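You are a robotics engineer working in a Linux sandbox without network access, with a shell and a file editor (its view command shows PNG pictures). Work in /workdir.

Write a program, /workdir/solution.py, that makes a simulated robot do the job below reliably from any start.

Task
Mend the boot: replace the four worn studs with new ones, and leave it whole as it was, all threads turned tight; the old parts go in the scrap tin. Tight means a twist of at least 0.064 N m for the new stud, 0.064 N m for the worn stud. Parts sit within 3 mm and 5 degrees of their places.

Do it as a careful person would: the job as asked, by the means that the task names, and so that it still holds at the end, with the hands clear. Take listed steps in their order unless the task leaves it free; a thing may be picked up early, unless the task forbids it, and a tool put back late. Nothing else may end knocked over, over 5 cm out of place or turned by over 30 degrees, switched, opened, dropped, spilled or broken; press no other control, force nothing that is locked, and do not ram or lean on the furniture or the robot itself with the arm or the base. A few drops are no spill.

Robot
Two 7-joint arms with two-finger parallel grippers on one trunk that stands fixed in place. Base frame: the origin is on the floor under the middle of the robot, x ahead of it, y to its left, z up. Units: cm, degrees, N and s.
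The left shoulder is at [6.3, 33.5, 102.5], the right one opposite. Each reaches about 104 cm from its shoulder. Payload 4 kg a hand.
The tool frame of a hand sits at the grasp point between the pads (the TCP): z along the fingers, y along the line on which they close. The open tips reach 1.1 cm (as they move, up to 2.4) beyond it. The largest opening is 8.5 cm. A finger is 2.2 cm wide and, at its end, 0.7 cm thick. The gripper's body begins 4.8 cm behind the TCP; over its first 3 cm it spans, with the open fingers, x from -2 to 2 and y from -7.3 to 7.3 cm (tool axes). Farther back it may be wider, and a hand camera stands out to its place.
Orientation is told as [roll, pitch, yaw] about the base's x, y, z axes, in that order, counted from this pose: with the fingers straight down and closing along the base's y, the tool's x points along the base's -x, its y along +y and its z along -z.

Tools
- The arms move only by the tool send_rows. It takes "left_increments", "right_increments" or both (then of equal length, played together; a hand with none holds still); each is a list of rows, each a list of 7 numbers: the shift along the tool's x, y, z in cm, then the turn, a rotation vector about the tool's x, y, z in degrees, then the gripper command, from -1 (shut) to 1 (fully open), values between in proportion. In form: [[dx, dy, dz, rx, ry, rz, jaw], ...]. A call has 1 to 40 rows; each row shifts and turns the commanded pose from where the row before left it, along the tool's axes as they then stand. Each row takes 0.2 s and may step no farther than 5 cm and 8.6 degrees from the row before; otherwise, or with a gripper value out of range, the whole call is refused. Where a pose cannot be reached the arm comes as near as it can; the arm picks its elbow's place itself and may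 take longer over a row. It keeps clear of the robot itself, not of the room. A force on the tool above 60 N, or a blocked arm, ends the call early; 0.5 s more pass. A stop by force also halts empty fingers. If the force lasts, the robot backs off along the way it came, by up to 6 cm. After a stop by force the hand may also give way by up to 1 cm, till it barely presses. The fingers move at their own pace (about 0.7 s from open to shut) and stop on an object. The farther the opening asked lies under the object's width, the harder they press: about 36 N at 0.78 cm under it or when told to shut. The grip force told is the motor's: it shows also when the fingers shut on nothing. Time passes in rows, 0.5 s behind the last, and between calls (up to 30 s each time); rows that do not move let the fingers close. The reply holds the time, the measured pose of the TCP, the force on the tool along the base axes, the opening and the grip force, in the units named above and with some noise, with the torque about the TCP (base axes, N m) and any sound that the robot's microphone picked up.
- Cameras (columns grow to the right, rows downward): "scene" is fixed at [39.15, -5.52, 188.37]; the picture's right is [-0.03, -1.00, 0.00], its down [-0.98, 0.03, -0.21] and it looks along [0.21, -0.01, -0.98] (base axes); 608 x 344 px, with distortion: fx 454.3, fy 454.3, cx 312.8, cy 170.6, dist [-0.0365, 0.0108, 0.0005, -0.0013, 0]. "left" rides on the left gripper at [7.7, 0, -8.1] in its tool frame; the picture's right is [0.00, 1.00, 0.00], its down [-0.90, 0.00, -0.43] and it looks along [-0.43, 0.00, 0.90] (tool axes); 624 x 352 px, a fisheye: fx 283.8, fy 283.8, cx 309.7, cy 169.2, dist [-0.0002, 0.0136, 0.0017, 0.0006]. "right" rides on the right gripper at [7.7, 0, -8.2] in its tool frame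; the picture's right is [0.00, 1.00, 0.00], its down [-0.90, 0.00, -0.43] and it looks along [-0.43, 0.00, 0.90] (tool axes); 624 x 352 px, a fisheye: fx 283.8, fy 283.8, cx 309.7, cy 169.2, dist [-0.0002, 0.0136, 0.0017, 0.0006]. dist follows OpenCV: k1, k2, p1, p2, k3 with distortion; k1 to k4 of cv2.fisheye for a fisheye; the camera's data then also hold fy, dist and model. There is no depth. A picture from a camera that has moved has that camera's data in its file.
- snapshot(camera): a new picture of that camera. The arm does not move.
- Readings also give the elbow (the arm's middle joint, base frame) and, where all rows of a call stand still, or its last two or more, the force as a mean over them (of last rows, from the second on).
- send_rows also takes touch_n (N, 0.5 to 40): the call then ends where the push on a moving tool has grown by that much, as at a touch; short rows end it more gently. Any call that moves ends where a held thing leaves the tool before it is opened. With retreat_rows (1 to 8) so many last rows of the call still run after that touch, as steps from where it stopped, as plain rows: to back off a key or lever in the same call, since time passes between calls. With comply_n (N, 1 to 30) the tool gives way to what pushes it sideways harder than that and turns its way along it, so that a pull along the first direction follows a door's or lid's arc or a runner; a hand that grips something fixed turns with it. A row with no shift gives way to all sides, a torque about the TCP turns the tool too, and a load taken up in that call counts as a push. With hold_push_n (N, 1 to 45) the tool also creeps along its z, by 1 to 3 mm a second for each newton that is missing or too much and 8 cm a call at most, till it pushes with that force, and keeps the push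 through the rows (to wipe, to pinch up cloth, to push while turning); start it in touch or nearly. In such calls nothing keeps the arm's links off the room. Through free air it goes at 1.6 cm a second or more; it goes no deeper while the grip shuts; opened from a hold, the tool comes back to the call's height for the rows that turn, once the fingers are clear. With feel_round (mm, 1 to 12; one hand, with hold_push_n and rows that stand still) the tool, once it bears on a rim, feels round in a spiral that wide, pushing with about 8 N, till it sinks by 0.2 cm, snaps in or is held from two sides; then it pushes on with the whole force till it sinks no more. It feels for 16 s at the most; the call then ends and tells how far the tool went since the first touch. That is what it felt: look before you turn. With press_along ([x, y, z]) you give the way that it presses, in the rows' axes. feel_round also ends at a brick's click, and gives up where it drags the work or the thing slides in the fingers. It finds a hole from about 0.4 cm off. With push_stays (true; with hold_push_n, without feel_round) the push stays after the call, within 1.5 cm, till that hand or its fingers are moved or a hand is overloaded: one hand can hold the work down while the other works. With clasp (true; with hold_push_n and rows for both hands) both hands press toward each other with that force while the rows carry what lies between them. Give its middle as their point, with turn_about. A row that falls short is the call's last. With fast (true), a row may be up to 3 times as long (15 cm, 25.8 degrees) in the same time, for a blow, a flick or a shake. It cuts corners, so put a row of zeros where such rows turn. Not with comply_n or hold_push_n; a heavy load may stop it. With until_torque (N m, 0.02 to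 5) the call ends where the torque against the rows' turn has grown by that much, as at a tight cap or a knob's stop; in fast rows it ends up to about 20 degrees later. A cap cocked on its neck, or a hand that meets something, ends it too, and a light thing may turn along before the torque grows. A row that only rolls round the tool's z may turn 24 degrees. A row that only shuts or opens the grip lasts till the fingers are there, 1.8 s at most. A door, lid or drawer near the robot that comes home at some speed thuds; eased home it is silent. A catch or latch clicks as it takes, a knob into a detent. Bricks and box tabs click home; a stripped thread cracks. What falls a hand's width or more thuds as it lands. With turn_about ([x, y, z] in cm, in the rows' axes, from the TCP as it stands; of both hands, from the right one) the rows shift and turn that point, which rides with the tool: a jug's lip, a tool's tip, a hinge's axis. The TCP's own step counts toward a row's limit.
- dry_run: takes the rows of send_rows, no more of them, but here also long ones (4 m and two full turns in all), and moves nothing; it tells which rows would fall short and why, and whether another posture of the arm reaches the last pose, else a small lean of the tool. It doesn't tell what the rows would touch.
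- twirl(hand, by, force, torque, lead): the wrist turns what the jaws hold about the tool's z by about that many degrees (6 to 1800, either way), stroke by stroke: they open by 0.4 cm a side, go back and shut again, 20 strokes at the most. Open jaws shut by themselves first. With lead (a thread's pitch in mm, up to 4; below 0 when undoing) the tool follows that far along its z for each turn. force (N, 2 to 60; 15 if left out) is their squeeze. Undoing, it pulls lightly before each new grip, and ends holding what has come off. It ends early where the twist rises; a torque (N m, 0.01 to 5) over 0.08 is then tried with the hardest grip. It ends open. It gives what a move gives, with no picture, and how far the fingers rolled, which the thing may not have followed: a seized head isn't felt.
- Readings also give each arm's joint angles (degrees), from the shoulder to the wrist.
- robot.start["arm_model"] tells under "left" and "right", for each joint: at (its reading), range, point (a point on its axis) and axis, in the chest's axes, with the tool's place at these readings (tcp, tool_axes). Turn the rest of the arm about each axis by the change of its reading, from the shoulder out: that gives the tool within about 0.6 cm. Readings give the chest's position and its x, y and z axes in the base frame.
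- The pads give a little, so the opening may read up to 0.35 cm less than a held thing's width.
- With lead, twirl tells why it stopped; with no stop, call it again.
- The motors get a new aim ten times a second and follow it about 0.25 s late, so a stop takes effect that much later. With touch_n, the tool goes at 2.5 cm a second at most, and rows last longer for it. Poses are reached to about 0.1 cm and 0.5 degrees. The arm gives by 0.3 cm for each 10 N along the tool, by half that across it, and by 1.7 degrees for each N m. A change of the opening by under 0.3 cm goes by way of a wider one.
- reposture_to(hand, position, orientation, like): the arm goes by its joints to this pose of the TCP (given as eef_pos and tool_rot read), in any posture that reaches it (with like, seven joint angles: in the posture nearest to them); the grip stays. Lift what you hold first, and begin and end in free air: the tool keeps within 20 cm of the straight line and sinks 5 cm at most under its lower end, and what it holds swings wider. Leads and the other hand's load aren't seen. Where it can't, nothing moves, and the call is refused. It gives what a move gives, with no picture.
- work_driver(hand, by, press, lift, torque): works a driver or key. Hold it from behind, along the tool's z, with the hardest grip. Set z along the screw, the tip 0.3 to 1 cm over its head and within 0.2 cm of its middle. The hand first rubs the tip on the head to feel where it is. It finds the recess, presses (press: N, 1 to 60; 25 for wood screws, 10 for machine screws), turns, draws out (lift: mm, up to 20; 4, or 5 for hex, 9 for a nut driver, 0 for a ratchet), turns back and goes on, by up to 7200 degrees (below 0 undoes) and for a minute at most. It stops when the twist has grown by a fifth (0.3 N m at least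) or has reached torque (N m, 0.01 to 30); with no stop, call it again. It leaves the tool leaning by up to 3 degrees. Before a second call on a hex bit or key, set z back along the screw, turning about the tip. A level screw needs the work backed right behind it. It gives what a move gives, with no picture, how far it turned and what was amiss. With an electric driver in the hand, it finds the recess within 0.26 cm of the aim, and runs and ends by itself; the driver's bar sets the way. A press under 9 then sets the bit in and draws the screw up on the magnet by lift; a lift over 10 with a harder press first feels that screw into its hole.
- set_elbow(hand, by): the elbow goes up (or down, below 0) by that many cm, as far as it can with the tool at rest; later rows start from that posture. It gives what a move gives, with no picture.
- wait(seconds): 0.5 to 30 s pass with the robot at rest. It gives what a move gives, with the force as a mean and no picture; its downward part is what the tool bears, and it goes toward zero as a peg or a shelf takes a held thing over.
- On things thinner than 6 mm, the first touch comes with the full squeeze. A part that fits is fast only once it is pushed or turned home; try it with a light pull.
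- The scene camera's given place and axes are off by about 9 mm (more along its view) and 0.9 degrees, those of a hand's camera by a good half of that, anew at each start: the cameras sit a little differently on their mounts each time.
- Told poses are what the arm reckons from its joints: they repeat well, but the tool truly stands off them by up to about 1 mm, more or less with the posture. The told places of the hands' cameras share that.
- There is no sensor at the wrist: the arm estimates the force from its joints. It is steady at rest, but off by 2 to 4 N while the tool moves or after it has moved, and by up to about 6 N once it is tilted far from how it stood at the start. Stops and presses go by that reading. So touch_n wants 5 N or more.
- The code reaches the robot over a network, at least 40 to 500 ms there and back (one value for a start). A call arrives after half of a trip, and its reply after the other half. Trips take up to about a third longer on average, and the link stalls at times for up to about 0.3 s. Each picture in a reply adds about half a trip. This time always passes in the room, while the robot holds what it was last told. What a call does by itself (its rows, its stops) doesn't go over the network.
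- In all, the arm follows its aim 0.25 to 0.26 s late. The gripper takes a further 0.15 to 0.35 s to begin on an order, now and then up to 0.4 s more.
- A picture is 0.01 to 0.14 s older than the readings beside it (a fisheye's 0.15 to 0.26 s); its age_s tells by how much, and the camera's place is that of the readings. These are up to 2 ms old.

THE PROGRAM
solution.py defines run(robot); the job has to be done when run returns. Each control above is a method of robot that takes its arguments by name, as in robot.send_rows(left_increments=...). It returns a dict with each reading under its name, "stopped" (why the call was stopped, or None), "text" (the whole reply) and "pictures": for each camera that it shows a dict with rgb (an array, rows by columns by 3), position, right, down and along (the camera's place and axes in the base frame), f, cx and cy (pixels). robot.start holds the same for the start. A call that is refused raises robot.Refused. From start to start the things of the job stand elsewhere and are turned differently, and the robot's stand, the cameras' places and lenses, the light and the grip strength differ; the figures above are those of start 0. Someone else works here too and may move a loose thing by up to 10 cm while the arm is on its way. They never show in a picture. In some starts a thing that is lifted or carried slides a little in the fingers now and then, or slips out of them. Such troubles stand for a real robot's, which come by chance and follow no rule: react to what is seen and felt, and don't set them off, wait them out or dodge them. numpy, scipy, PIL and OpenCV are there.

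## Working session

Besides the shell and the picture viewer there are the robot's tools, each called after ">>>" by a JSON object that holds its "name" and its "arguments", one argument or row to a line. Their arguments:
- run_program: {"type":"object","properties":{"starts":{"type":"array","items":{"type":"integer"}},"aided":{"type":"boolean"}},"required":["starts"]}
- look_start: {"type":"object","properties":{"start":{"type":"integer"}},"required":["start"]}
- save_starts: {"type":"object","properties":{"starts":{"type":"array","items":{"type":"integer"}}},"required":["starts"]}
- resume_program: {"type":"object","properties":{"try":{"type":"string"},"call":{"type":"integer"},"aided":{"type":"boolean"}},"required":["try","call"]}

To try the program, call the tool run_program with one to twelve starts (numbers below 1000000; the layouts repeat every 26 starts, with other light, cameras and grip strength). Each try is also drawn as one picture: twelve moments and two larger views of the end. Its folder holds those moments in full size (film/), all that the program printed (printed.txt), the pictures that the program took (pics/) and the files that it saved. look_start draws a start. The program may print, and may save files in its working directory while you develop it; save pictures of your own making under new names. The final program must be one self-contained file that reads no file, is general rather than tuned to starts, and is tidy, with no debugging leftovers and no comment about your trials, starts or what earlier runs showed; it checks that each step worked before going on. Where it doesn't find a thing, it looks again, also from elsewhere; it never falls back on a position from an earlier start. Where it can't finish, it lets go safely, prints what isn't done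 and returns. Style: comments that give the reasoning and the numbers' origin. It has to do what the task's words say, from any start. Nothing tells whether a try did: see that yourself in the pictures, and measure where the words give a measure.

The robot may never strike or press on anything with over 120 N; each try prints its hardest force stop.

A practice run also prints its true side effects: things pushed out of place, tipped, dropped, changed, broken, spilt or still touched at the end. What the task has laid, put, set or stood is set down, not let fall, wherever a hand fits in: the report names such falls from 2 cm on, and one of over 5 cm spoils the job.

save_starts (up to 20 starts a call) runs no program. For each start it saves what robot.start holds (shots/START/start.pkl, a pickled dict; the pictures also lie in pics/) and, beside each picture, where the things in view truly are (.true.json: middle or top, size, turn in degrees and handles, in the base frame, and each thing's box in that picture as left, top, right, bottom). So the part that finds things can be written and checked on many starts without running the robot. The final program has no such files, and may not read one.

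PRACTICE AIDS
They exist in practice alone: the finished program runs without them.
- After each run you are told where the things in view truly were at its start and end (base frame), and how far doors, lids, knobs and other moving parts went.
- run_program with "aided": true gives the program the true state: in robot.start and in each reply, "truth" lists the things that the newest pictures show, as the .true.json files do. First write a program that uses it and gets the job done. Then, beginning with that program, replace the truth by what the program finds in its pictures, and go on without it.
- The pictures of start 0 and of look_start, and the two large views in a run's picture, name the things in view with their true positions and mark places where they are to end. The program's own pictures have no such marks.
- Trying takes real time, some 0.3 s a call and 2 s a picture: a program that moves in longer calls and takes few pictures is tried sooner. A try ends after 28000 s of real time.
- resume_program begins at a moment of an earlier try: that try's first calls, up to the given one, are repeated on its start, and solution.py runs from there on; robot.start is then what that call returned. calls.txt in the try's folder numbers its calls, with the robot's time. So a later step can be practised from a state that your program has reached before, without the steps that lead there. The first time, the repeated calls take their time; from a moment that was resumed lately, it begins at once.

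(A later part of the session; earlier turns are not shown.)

>>> {"name": "run_program", "arguments": {
  "starts": [52,55,60,62,12,65,19,77],
  "aided": true
}}

```text
start 52: the program ran to its end; ended at 426 s after 202 calls; force stops 0; side effects: none; picture: runs/014_start52/film.png
truly, at the start (base frame, cm): new stud middle [56.2, -29.8, 76.3], turned 22.0 degrees; new stud middle [72.4, -4.1, 76.3], turned 47.0 degrees; new stud middle [68.7, -19.5, 76.3], turned -29.0 degrees; new stud middle [49.2, -19.3, 76.3], turned -147.0 degrees; new stud middle [60.0, 15.0, 91.4], turned -90.0 degrees; new stud middle [64.0, 15.0, 91.4], turned -90.0 degrees; worn stud middle [59.2, 1.9, 91.0], turned -90.0 degrees; worn stud middle [64.8, 1.9, 91.0], turned -90.0 degrees; worn stud middle [59.3, -3.7, 91.0], turned -90.0 degrees; worn stud middle [64.3, -3.7, 91.0], turned -90.0 degrees; scrap tin top [60.7, 28.2, 75.4], turned -96.0 degrees; rugby boot middle [61.9, 4.2, 85.9], turned -90.0 degrees; iron boot jack middle [62.0, 6.0, 82.0], turned -90.0 degrees; scrap tin middle [60.7, 28.2, 76.4], turned -96.0 degrees
truly, at the end (base frame, cm): new stud middle [64.8, 2.0, 91.4], turned -102.0 degrees; new stud middle [72.4, -4.1, 76.3], turned 47.0 degrees; new stud middle [68.7, -19.5, 76.3], turned -29.0 degrees; new stud middle [49.2, -19.3, 76.3], turned -147.0 degrees; new stud middle [60.4, 15.3, 91.4], turned -92.0 degrees; new stud middle [64.4, 15.1, 91.4], turned -92.0 degrees; worn stud middle [59.2, 2.2, 91.0], turned -92.0 degrees; worn stud middle [63.1, 28.2, 76.2], turned 163.0 degrees; worn stud middle [59.1, -3.4, 91.0], turned -92.0 degrees; worn stud middle [64.1, -3.6, 91.0], turned -92.0 degrees; scrap tin top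 [60.7, 28.2, 75.4], turned -96.0 degrees; rugby boot middle [62.0, 4.4, 85.9], turned -92.0 degrees; iron boot jack middle [62.0, 6.0, 82.0], turned -90.0 degrees; black polish lid middle [81.0, 1.0, 76.4], turned -80.0 degrees; black polish tin middle [81.0, 1.0, 75.8], turned -80.0 degrees; canvas white lid middle [80.0, 11.0, 76.4], turned -105.0 degrees

start 55: the program ran to its end; ended at 386 s after 169 calls; force stops 0; side effects: none; picture: runs/014_start55/film.png
truly, at the start (base frame, cm): new stud middle [61.0, -46.9, 76.3], turned -86.0 degrees; new stud middle [77.7, -35.3, 76.3], turned 62.0 degrees; new stud middle [74.7, -26.6, 76.3], turned 111.0 degrees; new stud middle [65.0, 0.0, 91.4], turned -90.0 degrees; new stud middle [69.0, 0.0, 91.4], turned -90.0 degrees; worn stud middle [64.2, -13.1, 91.0], turned -90.0 degrees; worn stud middle [69.8, -13.1, 91.0], turned -90.0 degrees; worn stud middle [64.3, -18.7, 91.0], turned -90.0 degrees; worn stud middle [69.3, -18.7, 91.0], turned -90.0 degrees; scrap tin top [64.8, 14.3, 75.4], turned -90.0 degrees; rugby boot middle [66.9, -10.8, 85.9], turned -90.0 degrees
truly, at the end (base frame, cm): new stud middle [61.0, -46.9, 76.3], turned -86.0 degrees; new stud middle [77.7, -18.1, 76.3], turned 47.0 degrees; new stud middle [69.7, -13.3, 91.4], turned 66.0 degrees; new stud middle [74.7, -26.6, 76.3], turned 111.0 degrees; new stud middle [65.2, -0.1, 91.4], turned -91.0 degrees; new stud middle [69.2, -0.2, 91.4], turned -91.0 degrees; worn stud middle [64.1, -13.2, 91.0], turned -91.0 degrees; worn stud middle [62.6, 14.2, 76.2], turned 139.0 degrees; worn stud middle [64.1, -18.8, 91.0], turned -91.0 degrees; worn stud middle [69.1, -18.9, 91.0], turned -91.0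 degrees; scrap tin top [64.8, 14.3, 75.4], turned -90.0 degrees; rugby boot middle [66.9, -10.9, 85.9], turned -91.0 degrees; iron boot jack middle [67.0, -9.0, 82.0], turned -90.0 degrees; black polish lid middle [86.0, -14.0, 76.4], turned -80.0 degrees; canvas white lid middle [85.0, -4.0, 76.4], turned -105.0 degrees; stud block middle [65.5, -35.0, 75.9], turned -90.0 degrees

start 60: the program ran to its end; ended at 537 s after 240 calls; force stops 1, the hardest at 60 N; side effects: none; picture: runs/014_start60/film.png
truly, at the start (base frame, cm): new stud middle [77.0, -36.5, 76.3], turned -45.0 degrees; new stud middle [78.1, -25.6, 76.3], turned -154.0 degrees; new stud middle [72.4, -20.6, 76.3], turned 57.0 degrees; new stud middle [53.3, -13.8, 76.3], turned -142.0 degrees; new stud middle [65.0, 5.0, 91.4], turned -90.0 degrees; new stud middle [69.0, 5.0, 91.4], turned -90.0 degrees; worn stud middle [64.2, -8.1, 91.0], turned -90.0 degrees; worn stud middle [69.8, -8.1, 91.0], turned -90.0 degrees; worn stud middle [64.3, -13.7, 91.0], turned -90.0 degrees; worn stud middle [69.3, -13.7, 91.0], turned -90.0 degrees; scrap tin top [67.3, 18.6, 75.4], turned -84.0 degrees; rugby boot middle [66.9, -5.8, 85.9], turned -90.0 degrees; iron boot jack middle [67.0, -4.0, 82.0], turned -90.0 degrees; scrap tin middle [67.3, 18.6, 76.4], turned -84.0 degrees
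truly, at the end (base frame, cm): new stud middle [69.8, -8.2, 91.4], turned -171.0 degrees; new stud middle [73.1, -25.8, 75.8], turned -48.0 degrees; new stud middle [72.4, -20.6, 76.3], turned 57.0 degrees; new stud middle [53.3, -13.8, 76.3], turned -142.0 degrees; new stud middle [65.4, 5.0, 91.4], turned -92.0 degrees; new stud middle [69.4, 4.9, 91.4], turned -92.0 degrees; worn stud middle [64.2, -8.0, 91.0], turned -92.0 degrees; worn stud middle [64.4, 18.2, 76.2], turned 135.0 degrees; worn stud middle [64.1, -13.6, 91.0], turned -92.0 degrees; worn stud middle [69.1, -13.8, 91.0], turned -92.0 degrees; scrap tin top [67.3, 18.6, 75.4], turned -84.0 degrees; rugby boot middle [67.0, -5.8, 85.9], turned -92.0 degrees; iron boot jack middle [67.0, -4.0, 82.0], turned -90.0 degrees; black polish lid middle [86.0, -9.0, 76.4], turned -80.0 degrees; black polish tin middle [86.0, -9.0, 75.8], turned -80.0 degrees; canvas white lid middle [85.0, 1.0, 76.4], turned -105.0 degrees

start 62: the program ran to its end; ended at 258 s after 113 calls; force stops 0; side effects: stud worn1 is still touched; picture: runs/014_start62/film.png
truly, at the start (base frame, cm): new stud middle [68.7, -10.2, 76.3], turned -39.0 degrees; new stud middle [70.2, -14.2, 76.3], turned 121.0 degrees; new stud middle [57.2, -13.0, 76.3], turned 153.0 degrees; new stud middle [48.6, -13.7, 76.3], turned 164.0 degrees; new stud middle [60.0, 15.0, 91.4], turned -90.0 degrees; new stud middle [64.0, 15.0, 91.4], turned -90.0 degrees; worn stud middle [59.2, 1.9, 91.0], turned -90.0 degrees; worn stud middle [64.8, 1.9, 91.0], turned -90.0 degrees; worn stud middle [59.3, -3.7, 91.0], turned -90.0 degrees; worn stud middle [64.3, -3.7, 91.0], turned -90.0 degrees; scrap tin top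 [61.1, 27.6, 75.4], turned -87.0 degrees; rugby boot middle [61.9, 4.2, 85.9], turned -90.0 degrees; scrap tin middle [61.1, 27.6, 76.4], turned -87.0 degrees; iron boot jack middle [62.0, 6.0, 82.0], turned -90.0 degrees
truly, at the end (base frame, cm): new stud middle [68.7, -10.2, 76.3], turned -39.0 degrees; new stud middle [70.2, -14.2, 76.3], turned 121.0 degrees; new stud middle [57.2, -13.0, 76.3], turned 153.0 degrees; new stud middle [48.6, -13.7, 76.3], turned 164.0 degrees; worn stud middle [58.6, 30.0, 79.9], turned 169.0 degrees; scrap tin top [61.1, 27.6, 75.4], turned -87.0 degrees; scrap tin middle [61.1, 27.6, 76.4], turned -87.0 degrees; white-bristled dauber middle [81.3, 29.0, 76.4], turned 5.0 degrees; black polish dauber middle [81.2, 23.0, 76.4], turned 10.0 degrees; iron boot jack middle [62.0, 6.0, 82.0], turned -90.0 degrees; rugby boot middle [61.9, 4.0, 85.9], turned -88.0 degrees; canvas white lid middle [80.0, 11.0, 76.4], turned -105.0 degrees; canvas white tin middle [80.0, 11.0, 75.8], turned -105.0 degrees; neutral wax lid middle [91.0, 16.0, 76.4], turned -90.0 degrees; black polish lid middle [81.0, 1.0, 76.4], turned -80.0 degrees; black polish tin middle [81.0, 1.0, 75.8], turned -80.0 degrees

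start 12: the program ran to its end; ended at 406 s after 189 calls; force stops 0; side effects: none; picture: runs/014_start12/film.png
truly, at the start (base frame, cm): new stud middle [48.7, -29.2, 76.3], turned 29.0 degrees; new stud middle [51.2, -36.6, 76.3], turned 40.0 degrees; new stud middle [69.3, -44.2, 76.3], turned 47.0 degrees; new stud middle [71.5, -38.9, 76.3], turned 69.0 degrees; new stud middle [60.0, 0.0, 91.4], turned -90.0 degrees; new stud middle [64.0, 0.0, 91.4], turned -90.0 degrees; worn stud middle [59.2, -13.1, 91.0], turned -90.0 degrees; worn stud middle [64.8, -13.1, 91.0], turned -90.0 degrees; worn stud middle [59.3, -18.7, 91.0], turned -90.0 degrees; worn stud middle [64.3, -18.7, 91.0], turned -90.0 degrees; scrap tin top [60.1, 12.4, 75.4], turned -89.0 degrees; rugby boot middle [61.9, -10.8, 85.9], turned -90.0 degrees; scrap tin middle [60.1, 12.4, 76.4], turned -89.0 degrees; iron boot jack middle [62.0, -9.0, 82.0], turned -90.0 degrees
truly, at the end (base frame, cm): new stud middle [48.7, -29.2, 76.3], turned 29.0 degrees; new stud middle [51.2, -36.6, 76.3], turned 40.0 degrees; new stud middle [69.3, -44.2, 76.3], turned 47.0 degrees; new stud middle [64.8, -13.2, 91.4], turned -58.0 degrees; new stud middle [60.4, 0.1, 91.4], turned -92.0 degrees; new stud middle [64.4, -0.1, 91.4], turned -92.0 degrees; worn stud middle [59.2, -13.0, 91.0], turned -92.0 degrees; worn stud middle [57.6, 12.2, 76.2], turned 164.0 degrees; worn stud middle [59.1, -18.6, 91.0], turned -92.0 degrees; worn stud middle [64.1, -18.8, 91.0], turned -92.0 degrees; scrap tin top [60.1, 12.4, 75.4], turned -89.0 degrees; rugby boot middle [62.0, -10.8, 85.9], turned -92.0 degrees; iron boot jack middle [62.0, -9.0, 82.0], turned -90.0 degrees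; black polish lid middle [81.0, -14.0, 76.4], turned -80.0 degrees; black polish tin middle [81.0, -14.0, 75.8], turned -80.0 degrees; canvas white lid middle [80.0, -4.0, 76.4], turned -105.0 degrees

start 65: the program ran to its end; ended at 398 s after 188 calls; force stops 0; side effects: none; picture: runs/014_start65/film.png
truly, at the start (base frame, cm): new stud middle [44.5, 10.7, 76.3], turned -28.0 degrees; new stud middle [66.1, -2.1, 76.3], turned -178.0 degrees; new stud middle [58.0, -28.8, 76.3], turned 142.0 degrees; new stud middle [53.0, -30.1, 76.3], turned 144.0 degrees; new stud middle [55.0, 15.0, 91.4], turned -90.0 degrees; new stud middle [59.0, 15.0, 91.4], turned -90.0 degrees; worn stud middle [54.2, 1.9, 91.0], turned -90.0 degrees; worn stud middle [59.8, 1.9, 91.0], turned -90.0 degrees; worn stud middle [54.3, -3.7, 91.0], turned -90.0 degrees; worn stud middle [59.3, -3.7, 91.0], turned -90.0 degrees; scrap tin top [57.6, 27.9, 75.4], turned -85.0 degrees; rugby boot middle [56.9, 4.2, 85.9], turned -90.0 degrees; iron boot jack middle [57.0, 6.0, 82.0], turned -90.0 degrees; scrap tin middle [57.6, 27.9, 76.4], turned -85.0 degrees
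truly, at the end (base frame, cm): new stud middle [59.9, 1.8, 91.4], turned -75.0 degrees; new stud middle [66.1, -2.1, 76.3], turned -178.0 degrees; new stud middle [58.0, -28.8, 76.3], turned 142.0 degrees; new stud middle [53.0, -30.1, 76.3], turned 144.0 degrees; new stud middle [55.1, 14.9, 91.4], turned -90.0 degrees; new stud middle [59.1, 14.9, 91.4], turned -90.0 degrees; worn stud middle [54.3, 1.8, 91.0], turned -90.0 degrees; worn stud middle [57.6, 27.9, 76.2], turned 164.0 degrees; worn stud middle [54.4, -3.8, 91.0], turned -90.0 degrees; worn stud middle [59.4, -3.8, 91.0], turned -90.0 degrees; rugby boot middle [57.1, 4.1, 85.9], turned -90.0 degrees; iron boot jack middle [57.0, 6.0, 82.0], turned -90.0 degrees; black polish lid middle [76.0, 1.0, 76.4], turned -80.0 degrees; black polish tin middle [76.0, 1.0, 75.8], turned -80.0 degrees; canvas white lid middle [75.0, 11.0, 76.4], turned -105.0 degrees; canvas white tin middle [75.0, 11.0, 75.8], turned -105.0 degrees

start 19: the program ran to its end; ended at 414 s after 183 calls; force stops 0; side effects: none; picture: runs/014_start19/film.png
truly, at the start (base frame, cm): new stud middle [57.9, -42.7, 76.3], turned 137.0 degrees; new stud middle [59.4, -37.6, 76.3], turned -32.0 degrees; new stud middle [73.2, -25.3, 76.3], turned -139.0 degrees; new stud middle [54.1, -21.7, 76.3], turned -170.0 degrees; new stud middle [60.0, 5.0, 91.4], turned -90.0 degrees; new stud middle [64.0, 5.0, 91.4], turned -90.0 degrees; worn stud middle [59.2, -8.1, 91.0], turned -90.0 degrees; worn stud middle [64.8, -8.1, 91.0], turned -90.0 degrees; worn stud middle [59.3, -13.7, 91.0], turned -90.0 degrees; worn stud middle [64.3, -13.7, 91.0], turned -90.0 degrees; scrap tin top [65.2, 18.4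, 75.4], turned -99.0 degrees; rugby boot middle [61.9, -5.8, 85.9], turned -90.0 degrees; iron boot jack middle [62.0, -4.0, 82.0], turned -90.0 degrees; scrap tin middle [65.2, 18.4, 76.4], turned -99.0 degrees; stud block middle [60.5, -30.0, 75.9], turned -90.0 degrees
truly, at the end (base frame, cm): new stud middle [57.9, -42.7, 76.3], turned 137.0 degrees; new stud middle [59.4, -37.6, 76.3], turned -32.0 degrees; new stud middle [64.8, -8.2, 91.4], turned 83.0 degrees; new stud middle [54.1, -21.7, 76.3], turned -170.0 degrees; new stud middle [60.3, 5.0, 91.4], turned -91.0 degrees; new stud middle [64.3, 4.9, 91.4], turned -91.0 degrees; worn stud middle [59.2, -8.1, 91.0], turned -91.0 degrees; worn stud middle [64.8, 18.0, 76.2], turned 161.0 degrees; worn stud middle [59.2, -13.7, 91.0], turned -91.0 degrees; worn stud middle [64.2, -13.8, 91.0], turned -91.0 degrees; scrap tin top [65.2, 18.4, 75.4], turned -99.0 degrees; rugby boot middle [62.0, -5.8, 85.9], turned -91.0 degrees; iron boot jack middle [62.0, -4.0, 82.0], turned -90.0 degrees; black polish lid middle [81.0, -9.0, 76.4], turned -80.0 degrees; black polish tin middle [81.0, -9.0, 75.8], turned -80.0 degrees; canvas white lid middle [80.0, 1.0, 76.4], turned -105.0 degrees

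start 77: the program ran to its end; ended at 456 s after 212 calls; force stops 0; side effects: none; picture: runs/014_start77/film.png
truly, at the start (base frame, cm): new stud middle [69.2, -8.1, 76.3], turned -112.0 degrees; new stud middle [66.0, -23.5, 76.3], turned -65.0 degrees; new stud middle [47.5, 10.9, 76.3], turned -60.0 degrees; new stud middle [44.9, -25.3, 76.3], turned -145.0 degrees; new stud middle [55.0, 15.0, 91.4], turned -90.0 degrees; new stud middle [59.0, 15.0, 91.4], turned -90.0 degrees; worn stud middle [54.2, 1.9, 91.0], turned -90.0 degrees; worn stud middle [59.8, 1.9, 91.0], turned -90.0 degrees; worn stud middle [54.3, -3.7, 91.0], turned -90.0 degrees; worn stud middle [59.3, -3.7, 91.0], turned -90.0 degrees; scrap tin top [52.4, 28.4, 75.4], turned -81.0 degrees; rugby boot middle [56.9, 4.2, 85.9], turned -90.0 degrees; scrap tin middle [52.4, 28.4, 76.4], turned -81.0 degrees; iron boot jack middle [57.0, 6.0, 82.0], turned -90.0 degrees
truly, at the end (base frame, cm): new stud middle [59.8, 1.8, 91.4], turned 78.0 degrees; new stud middle [66.0, -23.5, 76.3], turned -65.0 degrees; new stud middle [47.5, 10.9, 76.3], turned -60.0 degrees; new stud middle [44.9, -25.3, 76.3], turned -145.0 degrees; new stud middle [59.1, 14.9, 91.4], turned -91.0 degrees; worn stud middle [54.2, 1.9, 91.0], turned -91.0 degrees; worn stud middle [54.2, -3.7, 91.0], turned -91.0 degrees; worn stud middle [59.2, -3.8, 91.0], turned -91.0 degrees; rugby boot middle [56.9, 4.2, 85.9], turned -91.0 degrees; iron boot jack middle [57.0, 6.0, 82.0], turned -90.0 degrees; black polish lid middle [76.0, 1.0, 76.4], turned -80.0 degrees; black polish tin middle [76.0, 1.0, 75.8], turned -80.0 degrees; canvas white lid middle [75.0, 11.0, 76.4], turned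 -105.0 degrees; canvas white tin middle [75.0, 11.0, 75.8], turned -105.0 degrees; stud block middle [55.5, -20.0, 75.9], turned -90.0 degrees; brown polish lid middle [85.0, 7.0, 76.4], turned -60.0 degrees
```

```bash
cd /workdir; ls; ls dev; wc -l dev/p*.py; cat dev/build.sh; ls runs | tail -30
```

```text
dev
montage.py
pics
runs
shots
solution.py
start0
view
base.py
build.sh
cal0.py
cal1.py
crops.py
dbg.py
e1.py
e10.py
e11.py
e2.py
e3.py
e4.py
e5.py
e6.py
e7.py
e8.py
e9.py
lay.py
lay2.py
lib.py
mont.py
p0_head.py
p1_geo.py
p2_arm.py
p3_see.py
p4_stud.py
p5_bench.py
p6_plan.py
p7_job.py
t_ex.py
t_follow.py
t_plan.py
t_prof.py
t_sur.py
   25 dev/p0_head.py
  131 dev/p1_geo.py
  184 dev/p2_arm.py
  138 dev/p3_see.py
  159 dev/p4_stud.py
  191 dev/p5_bench.py
  150 dev/p6_plan.py
  424 dev/p7_job.py
 1402 total
#!/bin/bash
cd /workdir; cat dev/p[0-9]_*.py > solution.py
if [ -n "$1" ]; then cat dev/dbg.py "$@" >> solution.py; fi
python3 -c "import ast;ast.parse(open('/workdir/solution.py').read())"
010_start15
010_start16
010_start2
010_start9
011_start0
012_start12
012_start14
012_start15
012_start22
012_start9
013_start27
013_start28
013_start31
013_start33
013_start36
013_start37
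013_start39
013_start41
013_start44
013_start47
013_start49
013_start50
014_start12
014_start19
014_start52
014_start55
014_start60
014_start62
014_start65
014_start77
```

```bash
cd /workdir; cat dev/p0_head.py dev/p1_geo.py dev/p2_arm.py
```

```text
"""Replace the four worn studs of a rugby boot that lies sole up on its jack."""
import itertools

import cv2
import numpy as np
from scipy import ndimage
from scipy.optimize import least_squares, minimize
from scipy.spatial.transform import Rotation

UP = np.array([0.0, 0.0, 1.0])
FINGERS_DOWN = np.diag([-1.0, 1.0, -1.0])   # the tool's axes at roll = pitch = yaw = 0

# The hand, from the robot's description (cm).
OPENING = 8.5
TIP = 2.4           # nearly shut fingers end this far beyond the TCP
PAD = 1.1           # half a finger's width
SHUT = 0.0
# Openings for a stud, which is 1.8 cm across: free by 0.45 cm a side, and held with some 20 N.
LOOSE, FIRM = 2.7, 1.15


class Trouble(Exception):
    """A step did not work."""


# ---------------------------------------------------------------- geometry

def unit(v):
    return v / (np.linalg.norm(v) + 1e-12)


def flat(v):
    return np.array([v[0], v[1], 0.0])


def turn(axis, degrees):
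    return Rotation.from_rotvec(unit(np.asarray(axis, float)) * np.radians(degrees)).as_matrix()


def heading(degrees):
    return np.array([np.cos(np.radians(degrees)), np.sin(np.radians(degrees)), 0.0])


def bearing(v):
    return np.degrees(np.arctan2(v[1], v[0]))


def wrap(degrees):
    return (degrees + 180) % 360 - 180


def angle_between(a, b):
    return np.degrees(np.arctan2(np.linalg.norm(np.cross(a, b)), a @ b))


def swing(a, b):
    """The least turn that takes direction a to direction b."""
    return turn(np.cross(a, b), angle_between(a, b))


def tool_axes(yaw, lean=0.0):
    """Fingers down, the camera on the side opposite to heading(yaw); the wrist leans toward that heading."""
    return turn(UP, yaw) @ turn([0, 1, 0], lean) @ FINGERS_DOWN


def yaw_of(axes):
    return bearing(-(swing(axes[:, 2], -UP) @ axes[:, 0]))


class View:
    """A picture with its lens and its place in the base frame."""

    def __init__(self, picture):
        self.rgb = picture["rgb"].astype(np.float32)
        self.focal = np.array([picture["f"], picture.get("fy", picture["f"])])
        self.middle = np.array([picture["cx"], picture["cy"]])
        self.dist = np.array(picture.get("dist", np.zeros(5)), float)
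        self.fisheye = picture.get("model") == "fisheye"
        told = np.column_stack([picture["right"], picture["down"], picture["along"]])
        self.told_axes = Rotation.from_matrix(told).as_matrix()
        self.told_place = np.array(picture["position"], float)
        self.correct(np.zeros(6))
        self.hidden = np.zeros(self.rgb.shape[:2], np.uint8)

    def correct(self, mount):
        """Apply the error of the camera's mount: a shift (cm) and a turn (rad) in the camera's own axes."""
        self.place = self.told_place + self.told_axes @ mount[:3]
        self.axes = self.told_axes @ Rotation.from_rotvec(mount[3:]).as_matrix()
        return self

    def pixels(self, points):
        q = (np.asarray(points, float) - self.place) @ self.axes
        k = self.dist
        if self.fisheye:
            r = np.hypot(q[..., 0], q[..., 1]) + 1e-9
            a = np.arctan2(r, q[..., 2])
            a2 = a * a
            xy = q[..., :2] * (a * (1 + a2 * (k[0] + a2 * (k[1] + a2 * (k[2] + a2 * k[3])))) / r)[..., None]
        else:
            depth = np.maximum(q[..., 2], 1e-3)
            x, y = q[..., 0] / depth, q[..., 1] / depth
            r2 = np.minimum(x * x + y * y, 1.5)
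            g = 1 + r2 * (k[0] + r2 * (k[1] + r2 * k[4]))
            xy = np.stack([x * g + 2 * k[2] * x * y + k[3] * (r2 + 2 * x * x),
                           y * g + k[2] * (r2 + 2 * y * y) + 2 * k[3] * x * y], -1)
        return xy * self.focal + self.middle

    def rays(self, pixels):
        pixels = np.asarray(pixels, float)
        xy = ((pixels - self.middle) / self.focal).reshape(-1, 1, 2)
        if self.fisheye:
            xy = cv2.fisheye.undistortPoints(xy, np.eye(3), self.dist[:4])
        else:
            xy = cv2.undistortPoints(xy, np.eye(3), self.dist)
        rays = np.column_stack([xy[:, 0], np.ones(len(xy))]) @ self.axes.T
        rays /= np.linalg.norm(rays, axis=1, keepdims=True)
        return rays.reshape(pixels.shape[:-1] + (3,))

    def on_level(self, pixels, z):
        rays = self.rays(pixels)
        return self.place + rays * ((z - self.place[2]) / np.minimum(rays[..., 2:], -1e-3))

    def scale(self, point):
        """Pixels for each cm at that point."""
        return self.focal[0] / np.linalg.norm(point - self.place)

    def inside(self, pixels, margin=0):
        rows, columns = self.rgb.shape[:2]
        u, v = pixels[..., 0], pixels[..., 1]
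        within = (u >= margin) & (u < columns - margin) & (v >= margin) & (v < rows - margin)
        # The fisheye's image circle ends a little over 1.1 focal lengths from the middle.
        return within & (np.linalg.norm(pixels - self.middle, axis=-1) < 1.08 * self.focal[0] - margin)

    def shows(self, pixels, margin=0):
        """Whether these pixels show the room, not the rim of the picture or the camera's own hand."""
        within = self.inside(pixels, margin + 1)
        u, v = np.moveaxis(np.where(within[..., None], np.round(pixels), 0).astype(int), -1, 0)
        return within & (self.hidden[v, u] == 0)

    def taken_by(self, tip, tool, width):
        """Note the hand's pose and blank out its fingers."""
        self.tip, self.tool = tip, tool
        # The fingers draw back as they open, along an arc.
        end = tip - tool[:, 2] * 1.3 * (max(width - 1.5, 0) / 7) ** 2
        self.hidden[:] = 0
        for side in (-1, 1):
            # Half width in x, reach outward and distance from the end, of the pad and of the links behind it.
            for parts in (((1.2, 0.85, -0.1), (1.2, 1.3, 3.8)), ((1.6, 3.2, 3.3), (2.1, 5.0, 8.0))):
                corners = [end + tool @ [sx * x, side * (width / 2 + y), -back]
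                           for x, out, back in parts for sx in (-1, 1) for y in (-0.08, out)]
                cv2.fillConvexPoly(self.hidden, cv2.convexHull(np.round(self.pixels(corners)).astype(np.int32)), 1)
        body = [tip + tool @ [x, y, -back] for x in (-2.1, 2.1) for y in (-4, 4) for back in (7.0, 9.0)]
        cv2.fillConvexPoly(self.hidden, cv2.convexHull(np.round(self.pixels(body)).astype(np.int32)), 1)
        return self




# ---------------------------------------------------------------- one arm

class Arm:
    """Moves one hand. Places are those of the middle between the fingertips."""

    def __init__(self, robot, hand):
        self.robot, self.hand = robot, hand
        self.side = 1 if hand == "right" else -1
        self.reading = robot.start
        self.mount = np.zeros(6)
        self.seats = None       # where this arm's own camera and joints put the four seats
        model = robot.start["arm_model"][hand]
        joints = np.array(model["point"])
        chest = np.array(robot.start["chest position"]), np.array(robot.start["chest axes"])
        self.shoulder = chest[0] + np.append(joints[0, :2], joints[1, 2]) @ chest[1]
        self.upper_arm = np.linalg.norm(joints[3] - joints[1])
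        self.forearm = np.linalg.norm(joints[5] - joints[3])
        self.hand_length = np.linalg.norm(model["tcp"] - joints[5]) + TIP
        # 1.3 cm short of full stretch the elbow is still bent by some 20 degrees and the arm tracks well.
        self.reach = self.upper_arm + self.forearm - 1.3
        self.opening = OPENING
        self.take_aim()

    def read(self, name):
        return self.reading[f"{self.hand}_{name}"]

    @property
    def axes(self):
        return Rotation.from_euler("xyz", self.read("tool_rot"), degrees=True).as_matrix() @ FINGERS_DOWN

    @property
    def tip(self):
        return np.array(self.read("eef_pos")) + TIP * self.axes[:, 2]

    @property
    def width(self):
        return self.read("gripper_width")

    def take_aim(self):
        """Rows add to the commanded pose, which is not told: at rest it is taken to be the measured one."""
        self.aim = self.tip, self.axes

    def call(self, control, **arguments):
        self.reading = getattr(self.robot, control)(**arguments)
        return self.reading["stopped"]

    # -- what the arm can reach

    def joints_for(self, tip, axes):
        """Joint angles for that pose with the elbow straight up, and how far the wrist is from the shoulder."""
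        to_wrist = tip - self.hand_length * axes[:, 2] - self.shoulder
        far = np.linalg.norm(to_wrist)
        a, b, c = self.upper_arm, self.forearm, min(far, self.upper_arm + self.forearm - 0.01)
        lift = np.degrees(np.arccos(np.clip((a * a + c * c - b * b) / (2 * a * c), -1, 1)))
        bend = np.degrees(np.arccos(np.clip((c * c - a * a - b * b) / (2 * a * b), -1, 1)))
        slope = angle_between(UP, to_wrist) - lift
        hinge = heading(bearing(to_wrist) + 90)
        forearm = turn(hinge, slope + bend) @ UP
        wrist_hinge = unit(np.cross(forearm, axes[:, 2]))
        twist = np.degrees(np.arctan2(np.cross(hinge, wrist_hinge) @ forearm, hinge @ wrist_hinge))
        roll = np.degrees(np.arctan2(np.cross(-wrist_hinge, axes[:, 1]) @ axes[:, 2], -wrist_hinge @ axes[:, 1]))
        return np.array([self.side * bearing(to_wrist), slope, 0.0, bend, -self.side * twist,
                         angle_between(forearm, axes[:, 2]), -self.side * roll]), far

    def reaches(self, tip, axes):
        q, far = self.joints_for(tip, axes)
        return far <= self.reach + 0.01 and q[3] < 138 and abs(q[4]) < 100 and 20 < q[5] < 113 and abs(q[6]) < 155

    def leaned_to_reach(self, tip, axes):
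        """These axes, with the wrist leaned toward the shoulder as far as the arm needs to get there."""
        hinge = np.cross(tip - self.shoulder, UP)
        for _ in range(60):
            short = np.linalg.norm(tip - self.hand_length * axes[:, 2] - self.shoulder) - self.reach
            if short < 0.005:
                break
            axes = turn(hinge, min(2.0, np.degrees(short / self.hand_length))) @ axes
        return axes

    def facing(self, tip, roll=0.0):
        """The yaw that leaves the last joint at this reading; at 0 the camera is on the far side."""
        return bearing(tip - self.shoulder) + 180 + self.side * roll

    def unwound(self, tip, axes, near=0.0):
        """The yaw of a pose, counted so that going from one to another never crosses the last joint's stop."""
        roll = near + wrap(self.side * (yaw_of(axes) - self.facing(tip)) - near)
        return self.facing(tip, roll)

    # -- moving

    def send(self, poses, opening=None, rest=0, **options):
        """One row for each pose, and `rest` rows that stand still. Returns why the arm stopped early, or None."""
        if opening is not None:
            self.opening = opening
        jaw = float(np.clip(2 * self.opening / OPENING - 1, -1, 1))
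        poses = list(poses)
        poses += [poses[-1] if poses else self.aim] * rest
        for first in range(0, len(poses), 40):
            rows = []
            for tip, axes in poses[first:first + 40]:
                old_tip, old_axes = self.aim
                shift = old_axes.T @ (tip - TIP * axes[:, 2] - old_tip + TIP * old_axes[:, 2])
                spin = Rotation.from_matrix(old_axes.T @ axes).as_rotvec(degrees=True)
                rows.append([round(float(v), 5) for v in (*shift, *spin, jaw)])
                self.aim = tip, axes
            stopped = self.call("send_rows", **{f"{self.hand}_increments": rows}, **options)
            if stopped:
                self.take_aim()
                return stopped
        return None

    def line(self, tip, axes, step=4.0, start=None):
        """Poses along a straight line, the yaw and the lean changing evenly, each of them within reach."""
        tip0, axes0 = start or self.aim
        yaw0 = self.unwound(tip0, axes0, 0.0 if start else self.read("joint angles")[6])
        yaw1 = self.unwound(tip, axes)
        # A row may turn 8.6 degrees and shift the TCP 5 cm.
        count = max(1, np.linalg.norm(tip - tip0) / step,
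                    np.hypot(yaw1 - yaw0, angle_between(axes0[:, 2], axes[:, 2])) / 8.0)
        while True:
            poses = []
            for t in np.linspace(0, 1, int(np.ceil(count)) + 1)[1:]:
                along = unit((1 - t) * axes0[:, 2] + t * axes[:, 2])
                at = (1 - t) * tip0 + t * tip
                poses.append((at, self.leaned_to_reach(at, swing(-UP, along) @ tool_axes(yaw0 + t * (yaw1 - yaw0)))))
            chain = [axes0] + [a for _, a in poses]
            if all(Rotation.from_matrix(a.T @ b).magnitude() < np.radians(8.5) for a, b in zip(chain, chain[1:])):
                return poses
            if count > 400:
                raise Trouble(f"the {self.hand} arm finds no smooth way")
            count = count * 1.15 + 0.5

    def through(self, poses, step=4.0, start=None):
        """Straight lines from one of these poses to the next."""
        rows = []
        for tip, axes in poses:
            rows += self.line(tip, axes, step, rows[-1] if rows else start)
        return rows

    def follow(self, poses, opening=None, step=4.0, rest=0):
        """Go through these poses in free air."""
        stopped = self.send(self.through(poses, step), opening, rest)
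        if stopped or np.linalg.norm(self.tip - poses[-1][0]) > 0.8:
            self.take_aim()
            raise Trouble(f"the {self.hand} hand did not get there ({stopped or 'out of reach'})")
        if rest:
            self.trim()

    def go(self, tip, axes, opening=None, step=4.0, rest=0):
        self.follow([(tip, axes)], opening, step, rest)

    def trim(self):
        """At rest and touching nothing: the commanded pose creeps, so draw the aim toward the measured pose.

        Only halfway, since the joints stick and a single pose is itself off by up to 0.1 cm.
        """
        tip, axes = self.aim
        error = Rotation.from_matrix(self.axes @ axes.T).as_rotvec()
        self.aim = (tip + self.tip) / 2, Rotation.from_rotvec(error / 2).as_matrix() @ axes

    def settle(self, tip, axes, opening=None, step=4.0, within=0.06):
        """Go there, and take out what the pose that is then measured is off by."""
        self.go(tip, axes, opening, step, rest=2)
        for _ in range(4):
            if np.linalg.norm(self.tip - tip) < within and Rotation.from_matrix(self.axes.T @ axes).magnitude() < 0.01:
                break
            self.send([(tip, axes)], rest=2)
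            self.trim()

    def grip(self, opening):
        return self.send([], opening, rest=1)

    def reposture(self, tip, axes):
        """Go there by the joints and end with the elbow up."""
        angles = Rotation.from_matrix(axes @ FINGERS_DOWN).as_euler("xyz", degrees=True)
        stopped = self.call("reposture_to", hand=self.hand, position=(tip - TIP * axes[:, 2]).tolist(),
                            orientation=angles.tolist(), like=self.joints_for(tip, axes)[0].tolist())
        self.take_aim()
        return stopped

    def look(self):
        view = View(self.robot.snapshot(camera=self.hand)["pictures"][self.hand]).correct(self.mount)
        return view.taken_by(self.tip, self.axes, self.width)
```

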